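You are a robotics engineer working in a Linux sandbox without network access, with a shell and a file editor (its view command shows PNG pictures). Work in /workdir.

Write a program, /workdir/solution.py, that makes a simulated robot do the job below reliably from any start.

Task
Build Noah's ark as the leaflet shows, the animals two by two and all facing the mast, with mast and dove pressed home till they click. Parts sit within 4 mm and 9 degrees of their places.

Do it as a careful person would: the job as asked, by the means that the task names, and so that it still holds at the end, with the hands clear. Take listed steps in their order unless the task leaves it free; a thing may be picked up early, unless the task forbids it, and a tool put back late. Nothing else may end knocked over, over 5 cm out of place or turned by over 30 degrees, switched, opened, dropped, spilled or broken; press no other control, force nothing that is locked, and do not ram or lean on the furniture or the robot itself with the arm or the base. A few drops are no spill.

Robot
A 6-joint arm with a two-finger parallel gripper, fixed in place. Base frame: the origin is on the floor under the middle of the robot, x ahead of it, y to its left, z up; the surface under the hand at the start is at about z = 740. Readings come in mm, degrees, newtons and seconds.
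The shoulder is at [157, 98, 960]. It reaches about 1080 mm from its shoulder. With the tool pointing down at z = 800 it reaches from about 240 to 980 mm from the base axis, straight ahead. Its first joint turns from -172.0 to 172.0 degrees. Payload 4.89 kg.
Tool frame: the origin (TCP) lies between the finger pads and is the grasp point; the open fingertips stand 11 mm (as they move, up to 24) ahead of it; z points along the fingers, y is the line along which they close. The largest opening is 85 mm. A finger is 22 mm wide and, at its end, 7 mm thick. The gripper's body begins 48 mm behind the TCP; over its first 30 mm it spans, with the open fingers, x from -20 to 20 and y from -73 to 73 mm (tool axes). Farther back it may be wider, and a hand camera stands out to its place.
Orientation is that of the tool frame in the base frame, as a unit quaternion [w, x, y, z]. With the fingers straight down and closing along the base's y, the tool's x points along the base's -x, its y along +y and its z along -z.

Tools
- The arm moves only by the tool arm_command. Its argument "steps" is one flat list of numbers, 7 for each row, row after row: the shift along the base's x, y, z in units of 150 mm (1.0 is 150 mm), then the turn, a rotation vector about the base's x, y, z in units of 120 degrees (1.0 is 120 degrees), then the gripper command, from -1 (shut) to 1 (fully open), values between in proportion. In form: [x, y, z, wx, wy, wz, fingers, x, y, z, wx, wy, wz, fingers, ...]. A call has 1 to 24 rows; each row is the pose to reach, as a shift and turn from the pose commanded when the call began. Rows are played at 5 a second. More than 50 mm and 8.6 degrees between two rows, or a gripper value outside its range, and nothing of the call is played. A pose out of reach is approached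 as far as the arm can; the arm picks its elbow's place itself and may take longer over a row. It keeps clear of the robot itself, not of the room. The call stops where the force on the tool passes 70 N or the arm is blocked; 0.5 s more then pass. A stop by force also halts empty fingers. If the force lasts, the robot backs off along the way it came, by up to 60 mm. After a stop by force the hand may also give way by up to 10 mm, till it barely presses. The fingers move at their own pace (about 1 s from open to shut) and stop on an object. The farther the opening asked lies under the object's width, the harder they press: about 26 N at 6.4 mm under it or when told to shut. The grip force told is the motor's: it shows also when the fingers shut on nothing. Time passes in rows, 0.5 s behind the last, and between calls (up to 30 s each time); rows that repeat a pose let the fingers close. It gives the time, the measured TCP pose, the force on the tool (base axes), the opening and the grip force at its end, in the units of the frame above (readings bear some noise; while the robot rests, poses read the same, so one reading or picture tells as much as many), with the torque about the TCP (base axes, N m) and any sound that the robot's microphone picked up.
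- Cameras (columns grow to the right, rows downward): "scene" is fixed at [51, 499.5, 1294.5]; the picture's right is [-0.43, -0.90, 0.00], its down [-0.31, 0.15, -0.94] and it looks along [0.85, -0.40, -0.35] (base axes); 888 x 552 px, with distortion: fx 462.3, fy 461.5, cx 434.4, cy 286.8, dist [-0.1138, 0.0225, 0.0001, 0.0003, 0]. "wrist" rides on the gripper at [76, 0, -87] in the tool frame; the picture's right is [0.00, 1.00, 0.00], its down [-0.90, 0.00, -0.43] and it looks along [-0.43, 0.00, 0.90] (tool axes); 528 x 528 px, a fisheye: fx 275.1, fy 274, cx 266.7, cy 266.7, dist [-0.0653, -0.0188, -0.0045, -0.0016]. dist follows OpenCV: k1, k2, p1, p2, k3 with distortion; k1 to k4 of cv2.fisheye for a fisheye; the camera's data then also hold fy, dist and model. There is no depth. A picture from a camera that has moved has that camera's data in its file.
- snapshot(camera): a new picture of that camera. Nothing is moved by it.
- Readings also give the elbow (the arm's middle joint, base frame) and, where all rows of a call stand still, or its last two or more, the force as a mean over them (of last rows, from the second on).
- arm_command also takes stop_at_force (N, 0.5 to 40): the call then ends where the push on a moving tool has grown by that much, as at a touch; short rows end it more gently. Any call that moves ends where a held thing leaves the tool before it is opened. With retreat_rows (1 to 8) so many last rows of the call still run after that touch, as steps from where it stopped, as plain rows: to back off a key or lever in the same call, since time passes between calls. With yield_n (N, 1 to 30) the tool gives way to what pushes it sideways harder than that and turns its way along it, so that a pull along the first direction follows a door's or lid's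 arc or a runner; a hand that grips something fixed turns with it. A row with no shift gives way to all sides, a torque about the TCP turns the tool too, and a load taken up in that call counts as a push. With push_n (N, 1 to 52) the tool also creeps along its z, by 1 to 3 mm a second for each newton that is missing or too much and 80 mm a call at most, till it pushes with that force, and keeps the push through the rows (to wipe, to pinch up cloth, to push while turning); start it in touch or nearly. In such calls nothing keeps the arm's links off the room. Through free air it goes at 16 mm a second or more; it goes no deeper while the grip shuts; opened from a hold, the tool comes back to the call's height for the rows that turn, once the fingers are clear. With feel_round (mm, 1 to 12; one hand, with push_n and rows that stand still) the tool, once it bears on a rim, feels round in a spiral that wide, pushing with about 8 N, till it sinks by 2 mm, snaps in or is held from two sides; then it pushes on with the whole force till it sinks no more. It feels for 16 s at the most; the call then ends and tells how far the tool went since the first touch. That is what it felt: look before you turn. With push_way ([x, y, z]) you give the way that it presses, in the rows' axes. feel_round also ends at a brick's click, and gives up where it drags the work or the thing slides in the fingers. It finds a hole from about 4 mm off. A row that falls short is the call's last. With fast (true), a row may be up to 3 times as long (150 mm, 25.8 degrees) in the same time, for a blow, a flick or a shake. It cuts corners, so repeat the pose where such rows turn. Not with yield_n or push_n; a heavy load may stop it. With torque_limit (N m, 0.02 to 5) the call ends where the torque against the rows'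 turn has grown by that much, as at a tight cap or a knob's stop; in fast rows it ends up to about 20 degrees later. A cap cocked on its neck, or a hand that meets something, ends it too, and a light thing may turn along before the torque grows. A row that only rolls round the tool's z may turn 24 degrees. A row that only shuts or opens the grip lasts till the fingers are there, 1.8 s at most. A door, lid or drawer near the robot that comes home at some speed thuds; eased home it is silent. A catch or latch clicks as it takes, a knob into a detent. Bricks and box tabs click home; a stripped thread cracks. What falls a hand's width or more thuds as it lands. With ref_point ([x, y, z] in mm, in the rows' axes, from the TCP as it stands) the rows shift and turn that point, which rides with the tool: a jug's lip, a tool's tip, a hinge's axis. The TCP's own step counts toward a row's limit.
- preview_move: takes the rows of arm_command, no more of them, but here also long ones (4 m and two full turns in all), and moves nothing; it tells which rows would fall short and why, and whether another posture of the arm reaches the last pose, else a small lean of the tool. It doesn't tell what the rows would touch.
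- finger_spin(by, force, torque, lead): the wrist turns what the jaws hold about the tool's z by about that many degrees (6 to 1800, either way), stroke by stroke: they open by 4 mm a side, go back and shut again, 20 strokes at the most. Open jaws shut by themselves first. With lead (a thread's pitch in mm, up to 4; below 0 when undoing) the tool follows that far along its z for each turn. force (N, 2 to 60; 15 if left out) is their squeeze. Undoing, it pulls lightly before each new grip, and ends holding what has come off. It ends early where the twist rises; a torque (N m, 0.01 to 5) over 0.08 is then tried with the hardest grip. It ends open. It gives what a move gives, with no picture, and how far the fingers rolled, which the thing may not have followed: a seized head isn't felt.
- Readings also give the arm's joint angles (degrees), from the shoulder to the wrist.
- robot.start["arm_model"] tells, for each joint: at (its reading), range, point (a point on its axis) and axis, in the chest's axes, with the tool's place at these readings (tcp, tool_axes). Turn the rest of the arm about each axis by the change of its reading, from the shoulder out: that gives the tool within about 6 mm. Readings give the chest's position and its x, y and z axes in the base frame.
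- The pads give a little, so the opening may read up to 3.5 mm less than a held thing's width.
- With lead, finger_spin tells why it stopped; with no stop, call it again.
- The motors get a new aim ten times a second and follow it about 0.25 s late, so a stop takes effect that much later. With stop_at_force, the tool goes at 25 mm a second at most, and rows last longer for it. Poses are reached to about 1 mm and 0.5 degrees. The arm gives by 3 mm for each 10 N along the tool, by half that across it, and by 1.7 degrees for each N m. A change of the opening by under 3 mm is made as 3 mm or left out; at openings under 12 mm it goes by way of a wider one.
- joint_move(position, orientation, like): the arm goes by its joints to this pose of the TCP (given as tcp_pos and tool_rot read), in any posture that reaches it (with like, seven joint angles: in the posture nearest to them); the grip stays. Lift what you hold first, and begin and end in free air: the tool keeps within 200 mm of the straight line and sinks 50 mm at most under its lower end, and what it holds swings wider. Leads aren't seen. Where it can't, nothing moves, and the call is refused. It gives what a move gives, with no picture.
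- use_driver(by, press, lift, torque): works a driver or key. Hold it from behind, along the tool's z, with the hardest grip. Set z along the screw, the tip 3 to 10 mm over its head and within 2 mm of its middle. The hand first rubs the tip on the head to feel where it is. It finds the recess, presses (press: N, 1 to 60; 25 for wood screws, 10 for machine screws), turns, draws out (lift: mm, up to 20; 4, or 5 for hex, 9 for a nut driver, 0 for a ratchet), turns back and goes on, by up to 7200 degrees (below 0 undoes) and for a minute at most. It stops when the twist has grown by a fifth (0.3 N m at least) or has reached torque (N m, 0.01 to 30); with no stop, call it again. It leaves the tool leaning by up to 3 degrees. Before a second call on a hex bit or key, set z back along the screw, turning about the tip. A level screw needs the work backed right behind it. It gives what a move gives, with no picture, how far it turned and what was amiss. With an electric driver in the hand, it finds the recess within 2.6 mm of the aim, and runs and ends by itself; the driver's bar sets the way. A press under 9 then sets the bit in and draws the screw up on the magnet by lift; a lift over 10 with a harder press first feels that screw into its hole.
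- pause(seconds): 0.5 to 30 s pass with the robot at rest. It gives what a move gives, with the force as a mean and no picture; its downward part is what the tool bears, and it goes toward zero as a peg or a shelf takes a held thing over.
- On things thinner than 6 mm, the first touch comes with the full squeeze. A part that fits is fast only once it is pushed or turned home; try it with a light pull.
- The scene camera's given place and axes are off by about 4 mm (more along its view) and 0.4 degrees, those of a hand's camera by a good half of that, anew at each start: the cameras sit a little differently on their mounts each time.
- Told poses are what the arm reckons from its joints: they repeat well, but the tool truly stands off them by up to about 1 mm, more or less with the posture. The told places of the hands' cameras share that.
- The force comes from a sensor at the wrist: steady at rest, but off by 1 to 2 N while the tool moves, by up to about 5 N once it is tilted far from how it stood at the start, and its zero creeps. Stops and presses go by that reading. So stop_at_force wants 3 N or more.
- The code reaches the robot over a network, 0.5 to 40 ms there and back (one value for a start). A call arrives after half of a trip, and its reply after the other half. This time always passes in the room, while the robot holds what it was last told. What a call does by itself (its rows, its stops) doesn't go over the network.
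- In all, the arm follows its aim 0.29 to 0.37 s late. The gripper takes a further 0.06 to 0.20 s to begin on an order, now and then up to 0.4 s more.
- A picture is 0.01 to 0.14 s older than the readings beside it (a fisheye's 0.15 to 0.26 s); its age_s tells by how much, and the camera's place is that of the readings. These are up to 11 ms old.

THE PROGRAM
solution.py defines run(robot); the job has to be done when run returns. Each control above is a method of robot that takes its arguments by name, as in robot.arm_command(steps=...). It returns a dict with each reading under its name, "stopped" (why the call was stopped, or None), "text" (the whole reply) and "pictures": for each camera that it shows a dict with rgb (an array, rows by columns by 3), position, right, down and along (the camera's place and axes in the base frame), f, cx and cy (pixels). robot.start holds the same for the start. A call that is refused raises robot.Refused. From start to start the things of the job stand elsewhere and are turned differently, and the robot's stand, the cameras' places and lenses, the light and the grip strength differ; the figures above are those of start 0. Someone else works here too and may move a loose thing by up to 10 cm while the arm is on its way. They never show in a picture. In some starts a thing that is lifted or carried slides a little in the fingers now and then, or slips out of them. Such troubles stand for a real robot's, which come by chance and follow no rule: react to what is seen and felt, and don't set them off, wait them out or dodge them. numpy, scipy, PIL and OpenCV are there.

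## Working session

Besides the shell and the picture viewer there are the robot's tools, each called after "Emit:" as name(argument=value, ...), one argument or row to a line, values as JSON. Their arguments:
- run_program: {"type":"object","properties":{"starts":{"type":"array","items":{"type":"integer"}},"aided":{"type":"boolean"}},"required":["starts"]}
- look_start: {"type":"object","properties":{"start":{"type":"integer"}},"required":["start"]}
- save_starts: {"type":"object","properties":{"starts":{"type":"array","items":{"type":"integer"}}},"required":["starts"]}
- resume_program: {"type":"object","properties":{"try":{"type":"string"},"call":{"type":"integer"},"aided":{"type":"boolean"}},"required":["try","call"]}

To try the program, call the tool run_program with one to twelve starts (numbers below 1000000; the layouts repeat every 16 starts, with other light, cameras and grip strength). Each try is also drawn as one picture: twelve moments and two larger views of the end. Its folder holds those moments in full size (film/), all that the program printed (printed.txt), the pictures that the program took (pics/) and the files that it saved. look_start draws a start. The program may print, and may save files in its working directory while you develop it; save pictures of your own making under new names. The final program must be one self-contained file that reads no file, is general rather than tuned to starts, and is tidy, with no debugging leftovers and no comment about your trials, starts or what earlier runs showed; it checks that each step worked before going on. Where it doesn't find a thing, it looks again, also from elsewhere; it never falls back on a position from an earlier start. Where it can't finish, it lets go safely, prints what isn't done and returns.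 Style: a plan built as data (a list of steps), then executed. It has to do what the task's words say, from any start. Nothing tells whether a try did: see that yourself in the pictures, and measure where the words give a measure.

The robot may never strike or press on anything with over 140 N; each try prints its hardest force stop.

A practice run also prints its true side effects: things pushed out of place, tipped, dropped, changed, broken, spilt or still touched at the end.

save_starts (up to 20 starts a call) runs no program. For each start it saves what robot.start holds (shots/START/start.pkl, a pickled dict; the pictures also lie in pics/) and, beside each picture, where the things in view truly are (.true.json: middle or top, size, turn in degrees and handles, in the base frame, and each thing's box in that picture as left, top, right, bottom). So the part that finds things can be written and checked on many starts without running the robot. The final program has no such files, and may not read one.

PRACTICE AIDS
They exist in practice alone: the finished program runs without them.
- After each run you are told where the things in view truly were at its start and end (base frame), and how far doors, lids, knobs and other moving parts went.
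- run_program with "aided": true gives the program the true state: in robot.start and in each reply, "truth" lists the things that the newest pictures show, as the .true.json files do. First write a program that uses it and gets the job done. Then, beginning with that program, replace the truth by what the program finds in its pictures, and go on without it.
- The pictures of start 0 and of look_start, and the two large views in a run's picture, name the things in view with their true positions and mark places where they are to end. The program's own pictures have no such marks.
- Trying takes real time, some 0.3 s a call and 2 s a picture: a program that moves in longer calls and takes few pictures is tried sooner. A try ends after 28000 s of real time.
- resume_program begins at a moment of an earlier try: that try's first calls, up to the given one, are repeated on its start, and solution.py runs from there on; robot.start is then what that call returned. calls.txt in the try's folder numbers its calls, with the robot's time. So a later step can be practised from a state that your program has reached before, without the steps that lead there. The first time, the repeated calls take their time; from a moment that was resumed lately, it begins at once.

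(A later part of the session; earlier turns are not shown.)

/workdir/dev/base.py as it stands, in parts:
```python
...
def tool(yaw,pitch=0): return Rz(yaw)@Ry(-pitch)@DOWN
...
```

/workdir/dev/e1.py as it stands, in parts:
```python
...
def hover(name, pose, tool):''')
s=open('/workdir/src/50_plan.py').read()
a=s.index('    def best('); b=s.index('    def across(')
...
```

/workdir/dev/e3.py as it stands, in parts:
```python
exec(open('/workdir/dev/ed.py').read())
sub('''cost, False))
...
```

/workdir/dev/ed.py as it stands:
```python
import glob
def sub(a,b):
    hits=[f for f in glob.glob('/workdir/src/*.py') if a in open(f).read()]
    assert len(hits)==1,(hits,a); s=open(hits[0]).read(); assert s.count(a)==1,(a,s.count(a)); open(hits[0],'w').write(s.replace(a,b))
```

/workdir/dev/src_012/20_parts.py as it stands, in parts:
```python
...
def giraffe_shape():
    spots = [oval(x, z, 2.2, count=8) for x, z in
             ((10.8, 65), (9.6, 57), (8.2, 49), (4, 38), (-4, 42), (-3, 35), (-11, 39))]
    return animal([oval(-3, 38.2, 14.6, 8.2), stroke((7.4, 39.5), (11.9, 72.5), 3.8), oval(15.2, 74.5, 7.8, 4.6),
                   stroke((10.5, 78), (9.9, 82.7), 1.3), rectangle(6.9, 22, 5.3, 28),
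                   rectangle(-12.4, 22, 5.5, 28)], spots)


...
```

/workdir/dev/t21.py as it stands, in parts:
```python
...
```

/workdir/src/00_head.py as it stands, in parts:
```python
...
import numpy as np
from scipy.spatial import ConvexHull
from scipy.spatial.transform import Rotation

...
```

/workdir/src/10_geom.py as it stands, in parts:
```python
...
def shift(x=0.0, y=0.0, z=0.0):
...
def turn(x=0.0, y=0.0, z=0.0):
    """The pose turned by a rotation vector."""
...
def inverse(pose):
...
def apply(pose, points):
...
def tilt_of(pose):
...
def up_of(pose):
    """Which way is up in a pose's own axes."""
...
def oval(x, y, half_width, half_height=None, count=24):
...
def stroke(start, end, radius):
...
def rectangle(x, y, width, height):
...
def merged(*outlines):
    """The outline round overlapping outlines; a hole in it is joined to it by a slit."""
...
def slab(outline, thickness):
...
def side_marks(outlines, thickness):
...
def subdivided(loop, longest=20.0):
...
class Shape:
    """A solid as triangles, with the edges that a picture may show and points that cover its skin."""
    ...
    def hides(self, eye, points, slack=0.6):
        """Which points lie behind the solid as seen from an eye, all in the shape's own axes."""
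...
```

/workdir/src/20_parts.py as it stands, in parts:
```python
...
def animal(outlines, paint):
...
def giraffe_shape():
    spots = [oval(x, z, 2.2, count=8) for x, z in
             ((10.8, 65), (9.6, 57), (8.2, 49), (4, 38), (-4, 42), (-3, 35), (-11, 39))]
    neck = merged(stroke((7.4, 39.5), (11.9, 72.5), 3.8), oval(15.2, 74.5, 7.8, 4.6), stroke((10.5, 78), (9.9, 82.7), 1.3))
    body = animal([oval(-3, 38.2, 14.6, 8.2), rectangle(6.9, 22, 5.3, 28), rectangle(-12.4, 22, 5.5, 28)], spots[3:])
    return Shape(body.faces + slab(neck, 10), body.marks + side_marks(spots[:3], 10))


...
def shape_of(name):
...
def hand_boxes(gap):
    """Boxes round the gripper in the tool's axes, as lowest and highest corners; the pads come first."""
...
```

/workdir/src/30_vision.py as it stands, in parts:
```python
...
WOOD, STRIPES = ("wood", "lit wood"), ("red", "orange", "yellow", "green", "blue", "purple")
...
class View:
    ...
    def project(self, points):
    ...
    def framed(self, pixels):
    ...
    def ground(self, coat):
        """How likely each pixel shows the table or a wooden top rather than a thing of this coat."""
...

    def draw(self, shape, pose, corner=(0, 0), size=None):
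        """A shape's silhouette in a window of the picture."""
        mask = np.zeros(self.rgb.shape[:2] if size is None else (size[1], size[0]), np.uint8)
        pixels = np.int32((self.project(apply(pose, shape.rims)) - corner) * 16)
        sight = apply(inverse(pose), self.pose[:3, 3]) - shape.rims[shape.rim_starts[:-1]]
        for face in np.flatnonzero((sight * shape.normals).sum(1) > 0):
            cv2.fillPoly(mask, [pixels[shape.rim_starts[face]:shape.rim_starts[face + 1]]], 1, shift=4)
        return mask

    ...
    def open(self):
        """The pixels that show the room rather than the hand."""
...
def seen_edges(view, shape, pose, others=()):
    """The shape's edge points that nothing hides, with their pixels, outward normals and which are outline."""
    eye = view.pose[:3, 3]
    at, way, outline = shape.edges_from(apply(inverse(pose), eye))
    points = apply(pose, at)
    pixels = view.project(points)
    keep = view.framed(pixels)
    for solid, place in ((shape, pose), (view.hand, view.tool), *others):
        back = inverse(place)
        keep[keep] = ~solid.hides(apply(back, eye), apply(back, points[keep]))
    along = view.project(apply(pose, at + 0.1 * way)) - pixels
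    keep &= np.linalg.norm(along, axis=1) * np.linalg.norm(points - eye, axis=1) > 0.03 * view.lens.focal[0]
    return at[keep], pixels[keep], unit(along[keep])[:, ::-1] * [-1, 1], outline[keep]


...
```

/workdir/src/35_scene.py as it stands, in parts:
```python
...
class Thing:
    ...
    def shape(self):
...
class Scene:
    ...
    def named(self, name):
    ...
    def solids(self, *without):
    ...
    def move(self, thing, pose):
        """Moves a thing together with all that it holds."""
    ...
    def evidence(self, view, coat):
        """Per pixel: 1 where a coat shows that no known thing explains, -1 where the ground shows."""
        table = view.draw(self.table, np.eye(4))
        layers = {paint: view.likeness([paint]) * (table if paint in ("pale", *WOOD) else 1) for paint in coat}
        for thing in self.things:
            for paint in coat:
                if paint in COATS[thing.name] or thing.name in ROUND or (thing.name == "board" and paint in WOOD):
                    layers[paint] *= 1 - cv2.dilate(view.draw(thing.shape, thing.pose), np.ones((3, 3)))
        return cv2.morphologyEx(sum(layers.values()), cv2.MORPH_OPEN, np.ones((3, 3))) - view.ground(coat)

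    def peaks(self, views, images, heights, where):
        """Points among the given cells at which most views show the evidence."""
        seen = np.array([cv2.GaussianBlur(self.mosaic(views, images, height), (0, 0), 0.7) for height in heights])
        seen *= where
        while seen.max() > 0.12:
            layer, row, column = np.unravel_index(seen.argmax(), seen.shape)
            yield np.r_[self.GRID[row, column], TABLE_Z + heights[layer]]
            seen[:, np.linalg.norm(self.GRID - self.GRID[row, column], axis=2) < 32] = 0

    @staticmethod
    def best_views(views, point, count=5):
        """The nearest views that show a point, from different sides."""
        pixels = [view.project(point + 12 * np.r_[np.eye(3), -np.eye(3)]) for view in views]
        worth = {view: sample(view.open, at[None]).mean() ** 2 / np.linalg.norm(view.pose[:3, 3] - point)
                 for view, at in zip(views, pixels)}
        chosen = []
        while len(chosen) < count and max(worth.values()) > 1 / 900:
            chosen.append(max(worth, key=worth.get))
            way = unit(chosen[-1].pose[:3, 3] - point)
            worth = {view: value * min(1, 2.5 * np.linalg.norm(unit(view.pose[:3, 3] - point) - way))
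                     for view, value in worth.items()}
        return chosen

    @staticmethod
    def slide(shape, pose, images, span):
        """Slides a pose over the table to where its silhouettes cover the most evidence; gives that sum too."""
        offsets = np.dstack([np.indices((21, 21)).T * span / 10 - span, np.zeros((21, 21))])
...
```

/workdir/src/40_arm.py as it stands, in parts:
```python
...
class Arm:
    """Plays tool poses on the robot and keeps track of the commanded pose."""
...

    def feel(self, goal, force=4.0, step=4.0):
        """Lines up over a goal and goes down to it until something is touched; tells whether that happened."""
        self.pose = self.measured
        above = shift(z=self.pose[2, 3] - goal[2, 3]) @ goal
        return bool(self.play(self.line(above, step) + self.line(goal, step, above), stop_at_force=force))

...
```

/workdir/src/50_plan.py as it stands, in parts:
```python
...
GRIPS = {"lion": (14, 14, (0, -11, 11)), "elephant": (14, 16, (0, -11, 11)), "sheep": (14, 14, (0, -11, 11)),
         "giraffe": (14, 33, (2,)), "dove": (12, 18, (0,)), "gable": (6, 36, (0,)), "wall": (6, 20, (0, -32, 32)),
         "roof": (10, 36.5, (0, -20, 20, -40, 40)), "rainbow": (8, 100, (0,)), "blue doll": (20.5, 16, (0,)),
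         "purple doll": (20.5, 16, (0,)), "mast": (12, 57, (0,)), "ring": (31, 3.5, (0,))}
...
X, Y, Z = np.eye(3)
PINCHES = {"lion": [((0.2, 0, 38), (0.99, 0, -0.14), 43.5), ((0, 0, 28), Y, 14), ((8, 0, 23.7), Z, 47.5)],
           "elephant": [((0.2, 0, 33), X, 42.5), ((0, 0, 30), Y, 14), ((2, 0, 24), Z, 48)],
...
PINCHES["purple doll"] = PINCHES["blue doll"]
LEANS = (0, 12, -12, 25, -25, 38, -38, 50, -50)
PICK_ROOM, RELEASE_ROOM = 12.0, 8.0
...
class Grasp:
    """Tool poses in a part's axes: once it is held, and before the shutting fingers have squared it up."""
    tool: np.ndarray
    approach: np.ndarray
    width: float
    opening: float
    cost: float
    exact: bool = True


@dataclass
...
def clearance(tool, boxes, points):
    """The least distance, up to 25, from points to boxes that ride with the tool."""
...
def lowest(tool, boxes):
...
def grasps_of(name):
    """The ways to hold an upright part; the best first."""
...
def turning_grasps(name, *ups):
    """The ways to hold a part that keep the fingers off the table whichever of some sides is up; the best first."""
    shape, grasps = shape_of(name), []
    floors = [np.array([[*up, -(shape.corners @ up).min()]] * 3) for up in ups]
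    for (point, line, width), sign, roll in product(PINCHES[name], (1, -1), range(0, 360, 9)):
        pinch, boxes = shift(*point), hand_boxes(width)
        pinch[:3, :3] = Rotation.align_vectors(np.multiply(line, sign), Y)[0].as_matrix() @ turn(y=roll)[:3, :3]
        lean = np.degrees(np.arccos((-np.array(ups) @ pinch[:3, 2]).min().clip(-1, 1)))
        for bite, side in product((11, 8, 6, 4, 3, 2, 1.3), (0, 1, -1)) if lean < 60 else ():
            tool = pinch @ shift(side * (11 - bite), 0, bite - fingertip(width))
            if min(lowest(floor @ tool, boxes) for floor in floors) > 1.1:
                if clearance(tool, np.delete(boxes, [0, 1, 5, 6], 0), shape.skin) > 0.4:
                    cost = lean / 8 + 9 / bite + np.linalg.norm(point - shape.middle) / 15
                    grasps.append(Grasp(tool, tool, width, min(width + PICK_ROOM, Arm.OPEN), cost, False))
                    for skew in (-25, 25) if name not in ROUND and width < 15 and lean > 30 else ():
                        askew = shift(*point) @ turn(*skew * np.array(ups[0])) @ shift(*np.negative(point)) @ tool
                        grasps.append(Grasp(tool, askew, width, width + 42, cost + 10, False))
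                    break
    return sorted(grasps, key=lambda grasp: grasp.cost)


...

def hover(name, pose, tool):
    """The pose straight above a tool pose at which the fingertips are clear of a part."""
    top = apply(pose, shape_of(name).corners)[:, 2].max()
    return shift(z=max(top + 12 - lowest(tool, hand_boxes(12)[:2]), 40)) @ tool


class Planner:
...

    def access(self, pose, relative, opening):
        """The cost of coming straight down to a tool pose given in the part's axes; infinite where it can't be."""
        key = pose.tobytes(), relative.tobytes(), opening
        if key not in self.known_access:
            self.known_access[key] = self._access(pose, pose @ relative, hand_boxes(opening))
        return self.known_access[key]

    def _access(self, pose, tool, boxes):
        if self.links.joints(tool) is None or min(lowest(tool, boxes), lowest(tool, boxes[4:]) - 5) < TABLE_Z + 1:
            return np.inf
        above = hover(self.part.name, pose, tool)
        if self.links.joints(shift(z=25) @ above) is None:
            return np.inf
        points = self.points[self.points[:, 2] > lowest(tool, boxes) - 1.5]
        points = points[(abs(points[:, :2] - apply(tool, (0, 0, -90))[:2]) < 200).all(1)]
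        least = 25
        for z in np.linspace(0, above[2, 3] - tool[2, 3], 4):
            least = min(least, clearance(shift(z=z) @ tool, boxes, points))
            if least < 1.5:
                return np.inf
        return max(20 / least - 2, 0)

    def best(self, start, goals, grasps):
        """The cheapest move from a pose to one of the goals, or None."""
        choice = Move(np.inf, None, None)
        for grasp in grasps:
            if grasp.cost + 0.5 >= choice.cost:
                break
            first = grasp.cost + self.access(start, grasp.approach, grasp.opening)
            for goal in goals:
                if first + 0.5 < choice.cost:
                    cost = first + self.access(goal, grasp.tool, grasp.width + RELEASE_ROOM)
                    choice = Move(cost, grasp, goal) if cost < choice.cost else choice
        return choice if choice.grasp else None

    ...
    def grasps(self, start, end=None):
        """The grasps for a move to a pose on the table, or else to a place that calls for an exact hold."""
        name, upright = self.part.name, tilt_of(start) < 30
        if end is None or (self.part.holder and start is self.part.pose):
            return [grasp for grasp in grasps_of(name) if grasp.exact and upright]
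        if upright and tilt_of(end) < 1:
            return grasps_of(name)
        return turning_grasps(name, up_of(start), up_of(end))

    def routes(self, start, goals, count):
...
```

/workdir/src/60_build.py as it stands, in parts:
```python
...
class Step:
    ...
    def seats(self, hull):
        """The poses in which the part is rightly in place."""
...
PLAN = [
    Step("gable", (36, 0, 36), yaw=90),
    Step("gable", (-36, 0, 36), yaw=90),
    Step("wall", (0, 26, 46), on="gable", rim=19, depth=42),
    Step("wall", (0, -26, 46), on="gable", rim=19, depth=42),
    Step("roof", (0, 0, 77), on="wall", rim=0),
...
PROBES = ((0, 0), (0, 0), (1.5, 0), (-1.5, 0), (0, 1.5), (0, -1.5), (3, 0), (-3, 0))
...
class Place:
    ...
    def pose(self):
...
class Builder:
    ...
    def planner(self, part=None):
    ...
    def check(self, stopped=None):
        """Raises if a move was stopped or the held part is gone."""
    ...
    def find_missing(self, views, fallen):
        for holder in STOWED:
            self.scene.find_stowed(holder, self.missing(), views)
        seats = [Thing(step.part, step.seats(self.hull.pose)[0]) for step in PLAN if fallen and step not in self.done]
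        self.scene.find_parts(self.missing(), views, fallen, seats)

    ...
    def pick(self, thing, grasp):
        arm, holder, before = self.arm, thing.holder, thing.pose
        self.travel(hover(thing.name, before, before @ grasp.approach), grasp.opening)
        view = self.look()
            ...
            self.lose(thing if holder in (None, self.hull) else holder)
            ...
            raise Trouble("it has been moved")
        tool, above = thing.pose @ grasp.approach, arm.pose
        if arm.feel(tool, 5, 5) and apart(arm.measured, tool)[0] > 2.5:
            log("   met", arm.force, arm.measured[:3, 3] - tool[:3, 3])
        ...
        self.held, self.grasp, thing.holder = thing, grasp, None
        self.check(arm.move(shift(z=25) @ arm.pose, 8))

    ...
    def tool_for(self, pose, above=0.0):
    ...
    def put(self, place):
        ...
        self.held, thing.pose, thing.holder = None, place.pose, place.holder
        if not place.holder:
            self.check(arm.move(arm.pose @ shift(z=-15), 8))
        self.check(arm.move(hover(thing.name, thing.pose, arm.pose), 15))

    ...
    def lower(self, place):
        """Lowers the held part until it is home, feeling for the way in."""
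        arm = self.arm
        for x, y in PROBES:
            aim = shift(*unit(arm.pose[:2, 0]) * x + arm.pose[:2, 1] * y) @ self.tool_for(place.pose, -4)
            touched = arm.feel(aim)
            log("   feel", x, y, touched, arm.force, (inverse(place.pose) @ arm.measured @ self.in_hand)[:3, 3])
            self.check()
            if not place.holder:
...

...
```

View /workdir/v/a.jpg

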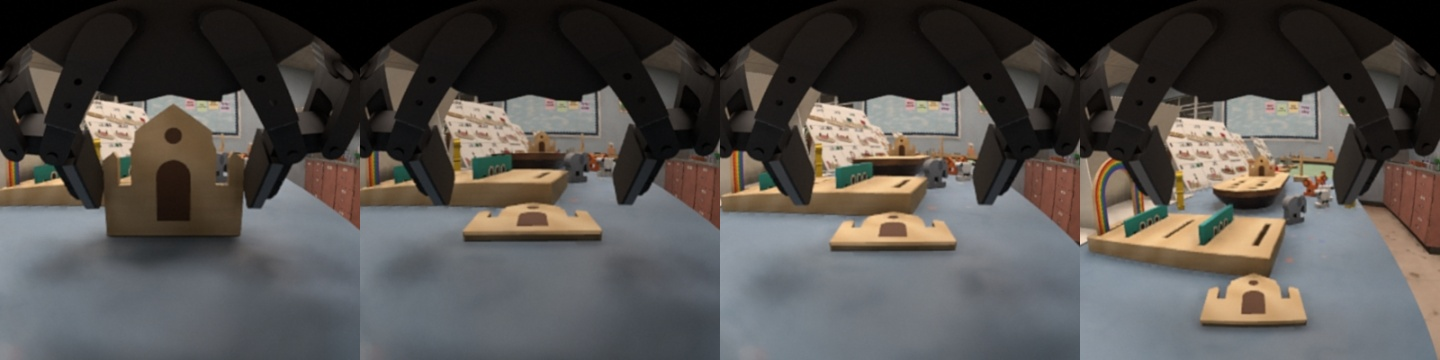

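```bash
cd /workdir && cat > /tmp/e6.py <<'EOF'
exec(open('/workdir/dev/ed.py').read())
sub('''    neck = merged(stroke((7.4, 39.5), (11.9, 72.5), 3.8), oval(15.2, 74.5, 7.8, 4.6), stroke((10.5, 78), (9.9, 82.7), 1.3))
    body = animal([oval(-3, 38.2, 14.6, 8.2), rectangle(6.9, 22, 5.3, 28), rectangle(-12.4, 22, 5.5, 28)], spots[3:])
    return Shape(body.faces + slab(neck, 10), body.marks + side_marks(spots[:3], 10))''','''    return animal([oval(-3, 38.2, 14.6, 8.2), stroke((7.4, 39.5), (11.9, 72.5), 3.8), oval(15.2, 74.5, 7.8, 4.6),
                   stroke((10.5, 78), (9.9, 82.7), 1.3), rectangle(6.9, 22, 5.3, 28),
                   rectangle(-12.4, 22, 5.5, 28)], spots)''')
f='/workdir/src/50_plan.py'; s=open(f).read()
a=s.index('PINCHES = {'); b=s.index('LEANS = (')
s=s[:a]+'''BASE_PINCHES = [((0, 0, 3), X, 36), ((11, 0, 5), Y, 14), ((-11, 0, 5), Y, 14)]
DOLL_PINCHES = [((0, 0, 22), Y, 20.5), ((0, 0, 44.5), Y, 19), ((0, 0, 6), Y, 20.5), ((0, 0, 27), Z, 54)]
PINCHES = {"lion": [((0.2, 0, 38), (0.99, 0, -0.14), 43.5), ((8, 0, 23.7), Z, 47.5), ((0, 0, 28), Y, 14),
                    ((13, 0, 39), Y, 14), *BASE_PINCHES],
           "elephant": [((0.2, 0, 33), X, 42.5), ((2, 0, 24), Z, 48), ((-9, 0, 23.4), Z, 47), ((0, 0, 30), Y, 14),
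                        ((12, 0, 40), Y, 14), ((-12, 0, 37), Y, 14), *BASE_PINCHES],
           "sheep": [((1.2, 0, 30.8), (0.96, 0, 0.28), 41.5), ((-2, 0, 19.4), Z, 38.7), ((0, 0, 26), Y, 14),
                     ((-11, 0, 31), Y, 14), *BASE_PINCHES],
           "giraffe": [((-2.6, 0, 37), X, 30), ((9.9, 0, 58), (0.99, 0, -0.135), 7.6), ((2, 0, 39), Y, 14),
                       ((10, 0, 58), Y, 14), ((14, 0, 74), Y, 14), *BASE_PINCHES],
           "dove": [((0.2, 0, 25), X, 36), ((-5, 0, 20.6), Z, 41), ((0, 0, 26), Y, 12), ((0, 0, 3), X, 19),
                    ((0, 0, 8), Y, 19)],
           "gable": [((0, 0, 32), X, 76), ((0, 0, 10), X, 76), ((0, 0, 36.9), Z, 73.8)]
                    + [((x, 0, z), Y, 6) for x, z in ((0, 48), (0, 62), (0, 12), (-27, 18), (27, 18))],
           "wall": [((x, 0, 19.5), Z, 39) for x in (0, -22, 22, -45, 45)] + [((x, 0, 29), Y, 6) for x in (0, -38, 38)],
           "roof": [((x, 0, 45), Y, 10) for x in (0, -40, 40)]
                   + [((x, 32 * side, 11.3), (0, 0.62 * side, 0.78), 4) for x in (0, -40, 40) for side in (-1, 1)],
           "rainbow": [((x, 0, z), line, width) for x in (-45.5, 45.5) for z in (58, 20) for line, width in ((X, 21), (Y, 8))]
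                      + [((0, 0, 113.5), Z, 21), ((0, 0, 113.5), Y, 8)],
           "blue doll": DOLL_PINCHES, "purple doll": DOLL_PINCHES,
           "mast": [((0, 0, z), Y, 12) for z in (70, 45, 15)] + [((0, 0, 105), Y, 8)],
           "ring": [((0, 0, 10), turn(z=spin)[1, :3], 31) for spin in range(0, 180, 30)] + [((0, 0, 8), Z, 16)]}
'''+s[b:]
open(f,'w').write(s)
sub('''    exact: bool = True
''','''    exact: bool = True
    slanting: bool = False  # whether the hand comes along its fingers rather than from above
''')
sub('''                if clearance(tool, np.delete(boxes, [0, 1, 5, 6], 0), shape.skin) > 0.4:
                    cost = lean / 8 + 9 / bite + np.linalg.norm(point - shape.middle) / 15
                    grasps.append(Grasp(tool, tool, width, min(width + PICK_ROOM, Arm.OPEN), cost, False))
''','''                if clearance(tool, hand_boxes(width + 3), shape.skin) > 0.4:
                    cost = lean / 8 + 9 / bite + np.linalg.norm(point - shape.middle) / 10
                    grasps.append(Grasp(tool, tool, width, min(width + PICK_ROOM, Arm.OPEN), cost, False))
                    grasps.append(Grasp(tool, tool, width, width + 6, cost + 6, False, lean > 8))
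''')
sub('''def hover(name, pose, tool):
    """The pose straight above a tool pose at which the fingertips are clear of a part."""
    top = apply(pose, shape_of(name).corners)[:, 2].max()
    return shift(z=max(top + 12 - lowest(tool, hand_boxes(12)[:2]), 40)) @ tool
''','''def hover(name, pose, tool, slanting=False):
    """The pose above a part from which the open fingers slide to a tool pose without meeting it."""
    top = apply(pose, shape_of(name).corners)[:, 2].max()
    way = -tool[:3, 2] if slanting else Z - tool[:3, 1] * tool[2, 1]
    return shift(*way / way[2] * max(top + 12 - lowest(tool, hand_boxes(12)[:2]), 40)) @ tool
''')
sub('''    def access(self, pose, relative, opening):
        """The cost of coming straight down to a tool pose given in the part's axes; infinite where it can't be."""
        key = pose.tobytes(), relative.tobytes(), opening
        if key not in self.known_access:
            self.known_access[key] = self._access(pose, pose @ relative, hand_boxes(opening))
        return self.known_access[key]

    def _access(self, pose, tool, boxes):''','''    def access(self, pose, relative, opening, slanting=False):
        """The cost of coming down to a tool pose given in the part's axes; infinite where it can't be."""
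        key = pose.tobytes(), relative.tobytes(), opening, slanting
        if key not in self.known_access:
            self.known_access[key] = self._access(pose, pose @ relative, hand_boxes(opening), slanting)
        return self.known_access[key]

    def _access(self, pose, tool, boxes, slanting):''')
sub("above = hover(self.part.name, pose, tool)","above = hover(self.part.name, pose, tool, slanting)")
sub('''        for z in np.linspace(0, above[2, 3] - tool[2, 3], 4):
            least = min(least, clearance(shift(z=z) @ tool, boxes, points))
''','''        for stage in np.linspace(tool, above, 4):
            least = min(least, clearance(stage, boxes, points))
''')
sub("self.access(start, grasp.approach, grasp.opening)","self.access(start, grasp.approach, grasp.opening, grasp.slanting)")
sub('''        if upright and tilt_of(end) < 1:
            return grasps_of(name)
        return turning_grasps(name, up_of(start), up_of(end))
''','''        if upright and tilt_of(end) < 1 and self.graspable(start, grasps_of(name)):
            return grasps_of(name)
        return turning_grasps(name, up_of(start), up_of(end))

    def graspable(self, pose, grasps):
        return any(self.access(pose, grasp.approach, grasp.opening, grasp.slanting) < np.inf for grasp in grasps)

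    def way_out(self):
        """The shift that takes the part from where it lies without catching on anything; straight up if that does."""
        skin, others = apply(self.part.pose, self.part.shape.skin), cKDTree(self.points)
        for slope, heading in product((90, 45, 15), range(0, 360, 30)) if not self.part.holder else ():
            way = (turn(z=heading) @ turn(y=-slope))[:3, 0]
            if all(others.query(skin + way * length)[0].min() > 1.5 for length in range(8, 41, 8)):
                if others.query(skin + way * 40 + Z * 25)[0].min() > 1.5:
                    return shift(*way * 40)
        return shift(z=25)
''')
sub("from scipy.spatial import ConvexHull\n","from scipy.spatial import ConvexHull, cKDTree\n")
sub('''    def feel(self, goal, force=4.0, step=4.0):
        """Lines up over a goal and goes down to it until something is touched; tells whether that happened."""
        self.pose = self.measured
        above = shift(z=self.pose[2, 3] - goal[2, 3]) @ goal
''','''    def feel(self, goal, force=4.0, step=4.0, above=None):
        """Lines up above a goal and goes down to it until something is touched; tells whether that happened."""
        self.pose = self.measured
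        above = shift(z=self.pose[2, 3] - goal[2, 3]) @ goal if above is None else above
''')
sub("hover(thing.name, before, before @ grasp.approach), grasp.opening)","hover(thing.name, before, before @ grasp.approach, grasp.slanting), grasp.opening)")
sub('''        tool, above = thing.pose @ grasp.approach, arm.pose
        if arm.feel(tool, 5, 5) and''','''        tool, way_out = thing.pose @ grasp.approach, self.planner(thing).way_out()
        above = hover(thing.name, thing.pose, tool, grasp.slanting)
        if arm.feel(tool, 5, 5, above) and''')
sub("self.check(arm.move(shift(z=25) @ arm.pose, 8))","self.check(arm.move(way_out @ arm.pose, 8))")
sub('''        arm = self.arm
        for x, y in PROBES:
''','''        arm = self.arm
        if not place.holder:
            arm.feel(self.tool_for(place.pose, -0.5), step=1.8)
            return self.check()
        for x, y in PROBES:
''')
sub('''            if not place.holder:
                return
''','')
# scene
sub('''    @staticmethod
    def overlap(shape, pose, images):
        """How well the silhouettes agree with the evidence in and round them (0 to 1)."""
        right, wrong = 0.0, 1.0
        for view, image in images.items():
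            mask = view.draw(shape, pose)
            inside, around = image[(mask & view.open) > 0], image[cv2.dilate(mask, np.ones((17, 17))) > mask]
            right += inside.clip(0).sum()
            wrong += around.clip(0).sum() - inside.clip(None, 0).sum() + 0.15 * (1 - abs(inside)).sum()
''','''    def overlap(self, shape, pose, images):
        """How well the silhouettes agree with the evidence in and round them (0 to 1)."""
        right, wrong = 0.0, 1.0
        for view, image in images.items():
            mask = view.draw(shape, pose)
            inside, around = image[(mask & view.open) > 0], image[cv2.dilate(mask, np.ones((17, 17))) > mask]
            in_sight = view.in_sight(apply(pose, shape.skin[::9]), self.solids()).mean()
            impossible = max(inside.clip(0).sum() - in_sight * len(inside), 0)
            right += inside.clip(0).sum() - impossible
            wrong += impossible + around.clip(0).sum() - inside.clip(None, 0).sum() + 0.15 * (1 - abs(inside)).sum()
''')
sub('''    def draw(self, shape''','''    def in_sight(self, points, solids):
        """Which points none of some solids hides."""
        keep = np.ones(len(points), bool)
        for solid, place in solids:
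            back = inverse(place)
            keep[keep] = ~solid.hides(apply(back, self.pose[:3, 3]), apply(back, points[keep]))
        return keep

    def draw(self, shape''')
sub('''    keep = view.framed(pixels)
    for solid, place in ((shape, pose), (view.hand, view.tool), *others):
        back = inverse(place)
        keep[keep] = ~solid.hides(apply(back, eye), apply(back, points[keep]))
''','''    keep = view.framed(pixels) & view.in_sight(points, [(shape, pose), (view.hand, view.tool), *others])
''')
sub('''            seen[:, np.linalg.norm(self.GRID - self.GRID[row, column], axis=2) < 32] = 0
''','''            for image, height in zip(seen, heights):
                if abs(height - heights[layer]) < 25:
                    image[np.linalg.norm(self.GRID - self.GRID[row, column], axis=2) < 32] = 0
''')
sub('''        return cv2.morphologyEx(sum(layers.values()), cv2.MORPH_OPEN, np.ones((3, 3))) - view.ground(coat)
''','''        like = sum(layers.values()) + (self.litter(view) if coat == WOOD else 0)
        return cv2.morphologyEx(like, cv2.MORPH_OPEN, np.ones((3, 3))) - view.ground(coat)

    def litter(self, view):
        """The patches of the hull and the rack with edges that nothing known explains: wood on wood shows only so."""
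        bare = np.zeros_like(view.open)
        for thing in self.named("hull") + self.named("rack"):
            for loop, value in [(thing.shape.faces[0], 1)] + [(hole, 0) for hole in thing.shape.marks]:
                cv2.fillPoly(bare, [np.int32(view.project(apply(thing.pose, subdivided(loop))).round())], value)
        for thing in self.things:
            if thing.name in GRIPS:
                bare &= 1 - view.draw(thing.shape, thing.pose)
        edges = cv2.Canny(np.uint8(view.smooth), 50, 100) & cv2.erode(bare & view.open, np.ones((7, 7)))
        return cv2.morphologyEx(edges, cv2.MORPH_CLOSE, cv2.getStructuringElement(cv2.MORPH_ELLIPSE, (35, 35)))
''')
sub('''        seats = [Thing(step.part, step.seats(self.hull.pose)[0]) for step in PLAN if fallen and step not in self.done]
''','''        seats = [Thing(step.part, step.seats(self.hull.pose)[0] @ turn(x=lean))
                 for step, lean in product(PLAN, (0, -9, 9)) if fallen and step not in self.done]
''')
EOF
python /tmp/e6.py; timeout 500 python dev/t21.py 013_start19 114 dove 013_start18 20 gable 013_start21 24 gable 2>&1 | cut -c1-200; timeout 300 python dev/t20.py 013_start17 88 elephant 013_start18 53 giraffe 013_start20 132 sheep 013_start22 23 gable 013_start22 36 giraffe 013_start20 62 roof | cut -c1-300
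```

```text
013_start19 dove 6.0 s truth []
  found gable [627.87, 363.64, 813.99] 46.68 [0.0, 0.0, 1.0] 0.78
013_start18 gable 28.2 s truth [[680.0, 313.0, 813.0], [628.0, 363.0, 813.0]]
  found gable [727.19, 393.56, 814.5] 47.43 [-0.0, -0.02, 1.0] 0.75
013_start21 gable 28.5 s truth [[727.0, 394.0, 813.0], [780.0, 344.0, 813.0]]
013_start17 elephant [690. 204. 793.] [-0. -1.  0.] (3.5s NONE)
013_start18 giraffe [606. 540. 747.] [ 0.  -1.   0.1] (2.4s w36 c7/25 [518. 208.] up[ 0. -1.  0.]) (0.3s w7.6 c15/18 [548. 231.] up[0. 0. 1.]) (0.0s w14 c0/2 [700. 258.] up[-0. -0.  1.])
013_start20 sheep [579. 402. 788.] [ 0. -0.  1.] (2.7s NONE)
013_start22 gable [608. 471. 794.] [ 0.5  0.3 -0.8] (1.7s w76 c15/34 [262. 682.] up[0. 1. 0.]) (0.2s w76 c13/13 [250. 715.] up[0. 0. 1.]) (0.0s w6 c0/0 [688. 493.] up[0. 0. 1.])
013_start22 giraffe [766. 257. 747.] [-0.  1.  0.] (1.5s NONE)
013_start20 roof [838. 147. 764.] [-0.  -0.5  0.9] (2.8s w10 c7/7 [875.  90.] up[0. 0. 1.]) (0.0s w10 c0/0 [639. 349.] up[ 0. -0.  1.])
```

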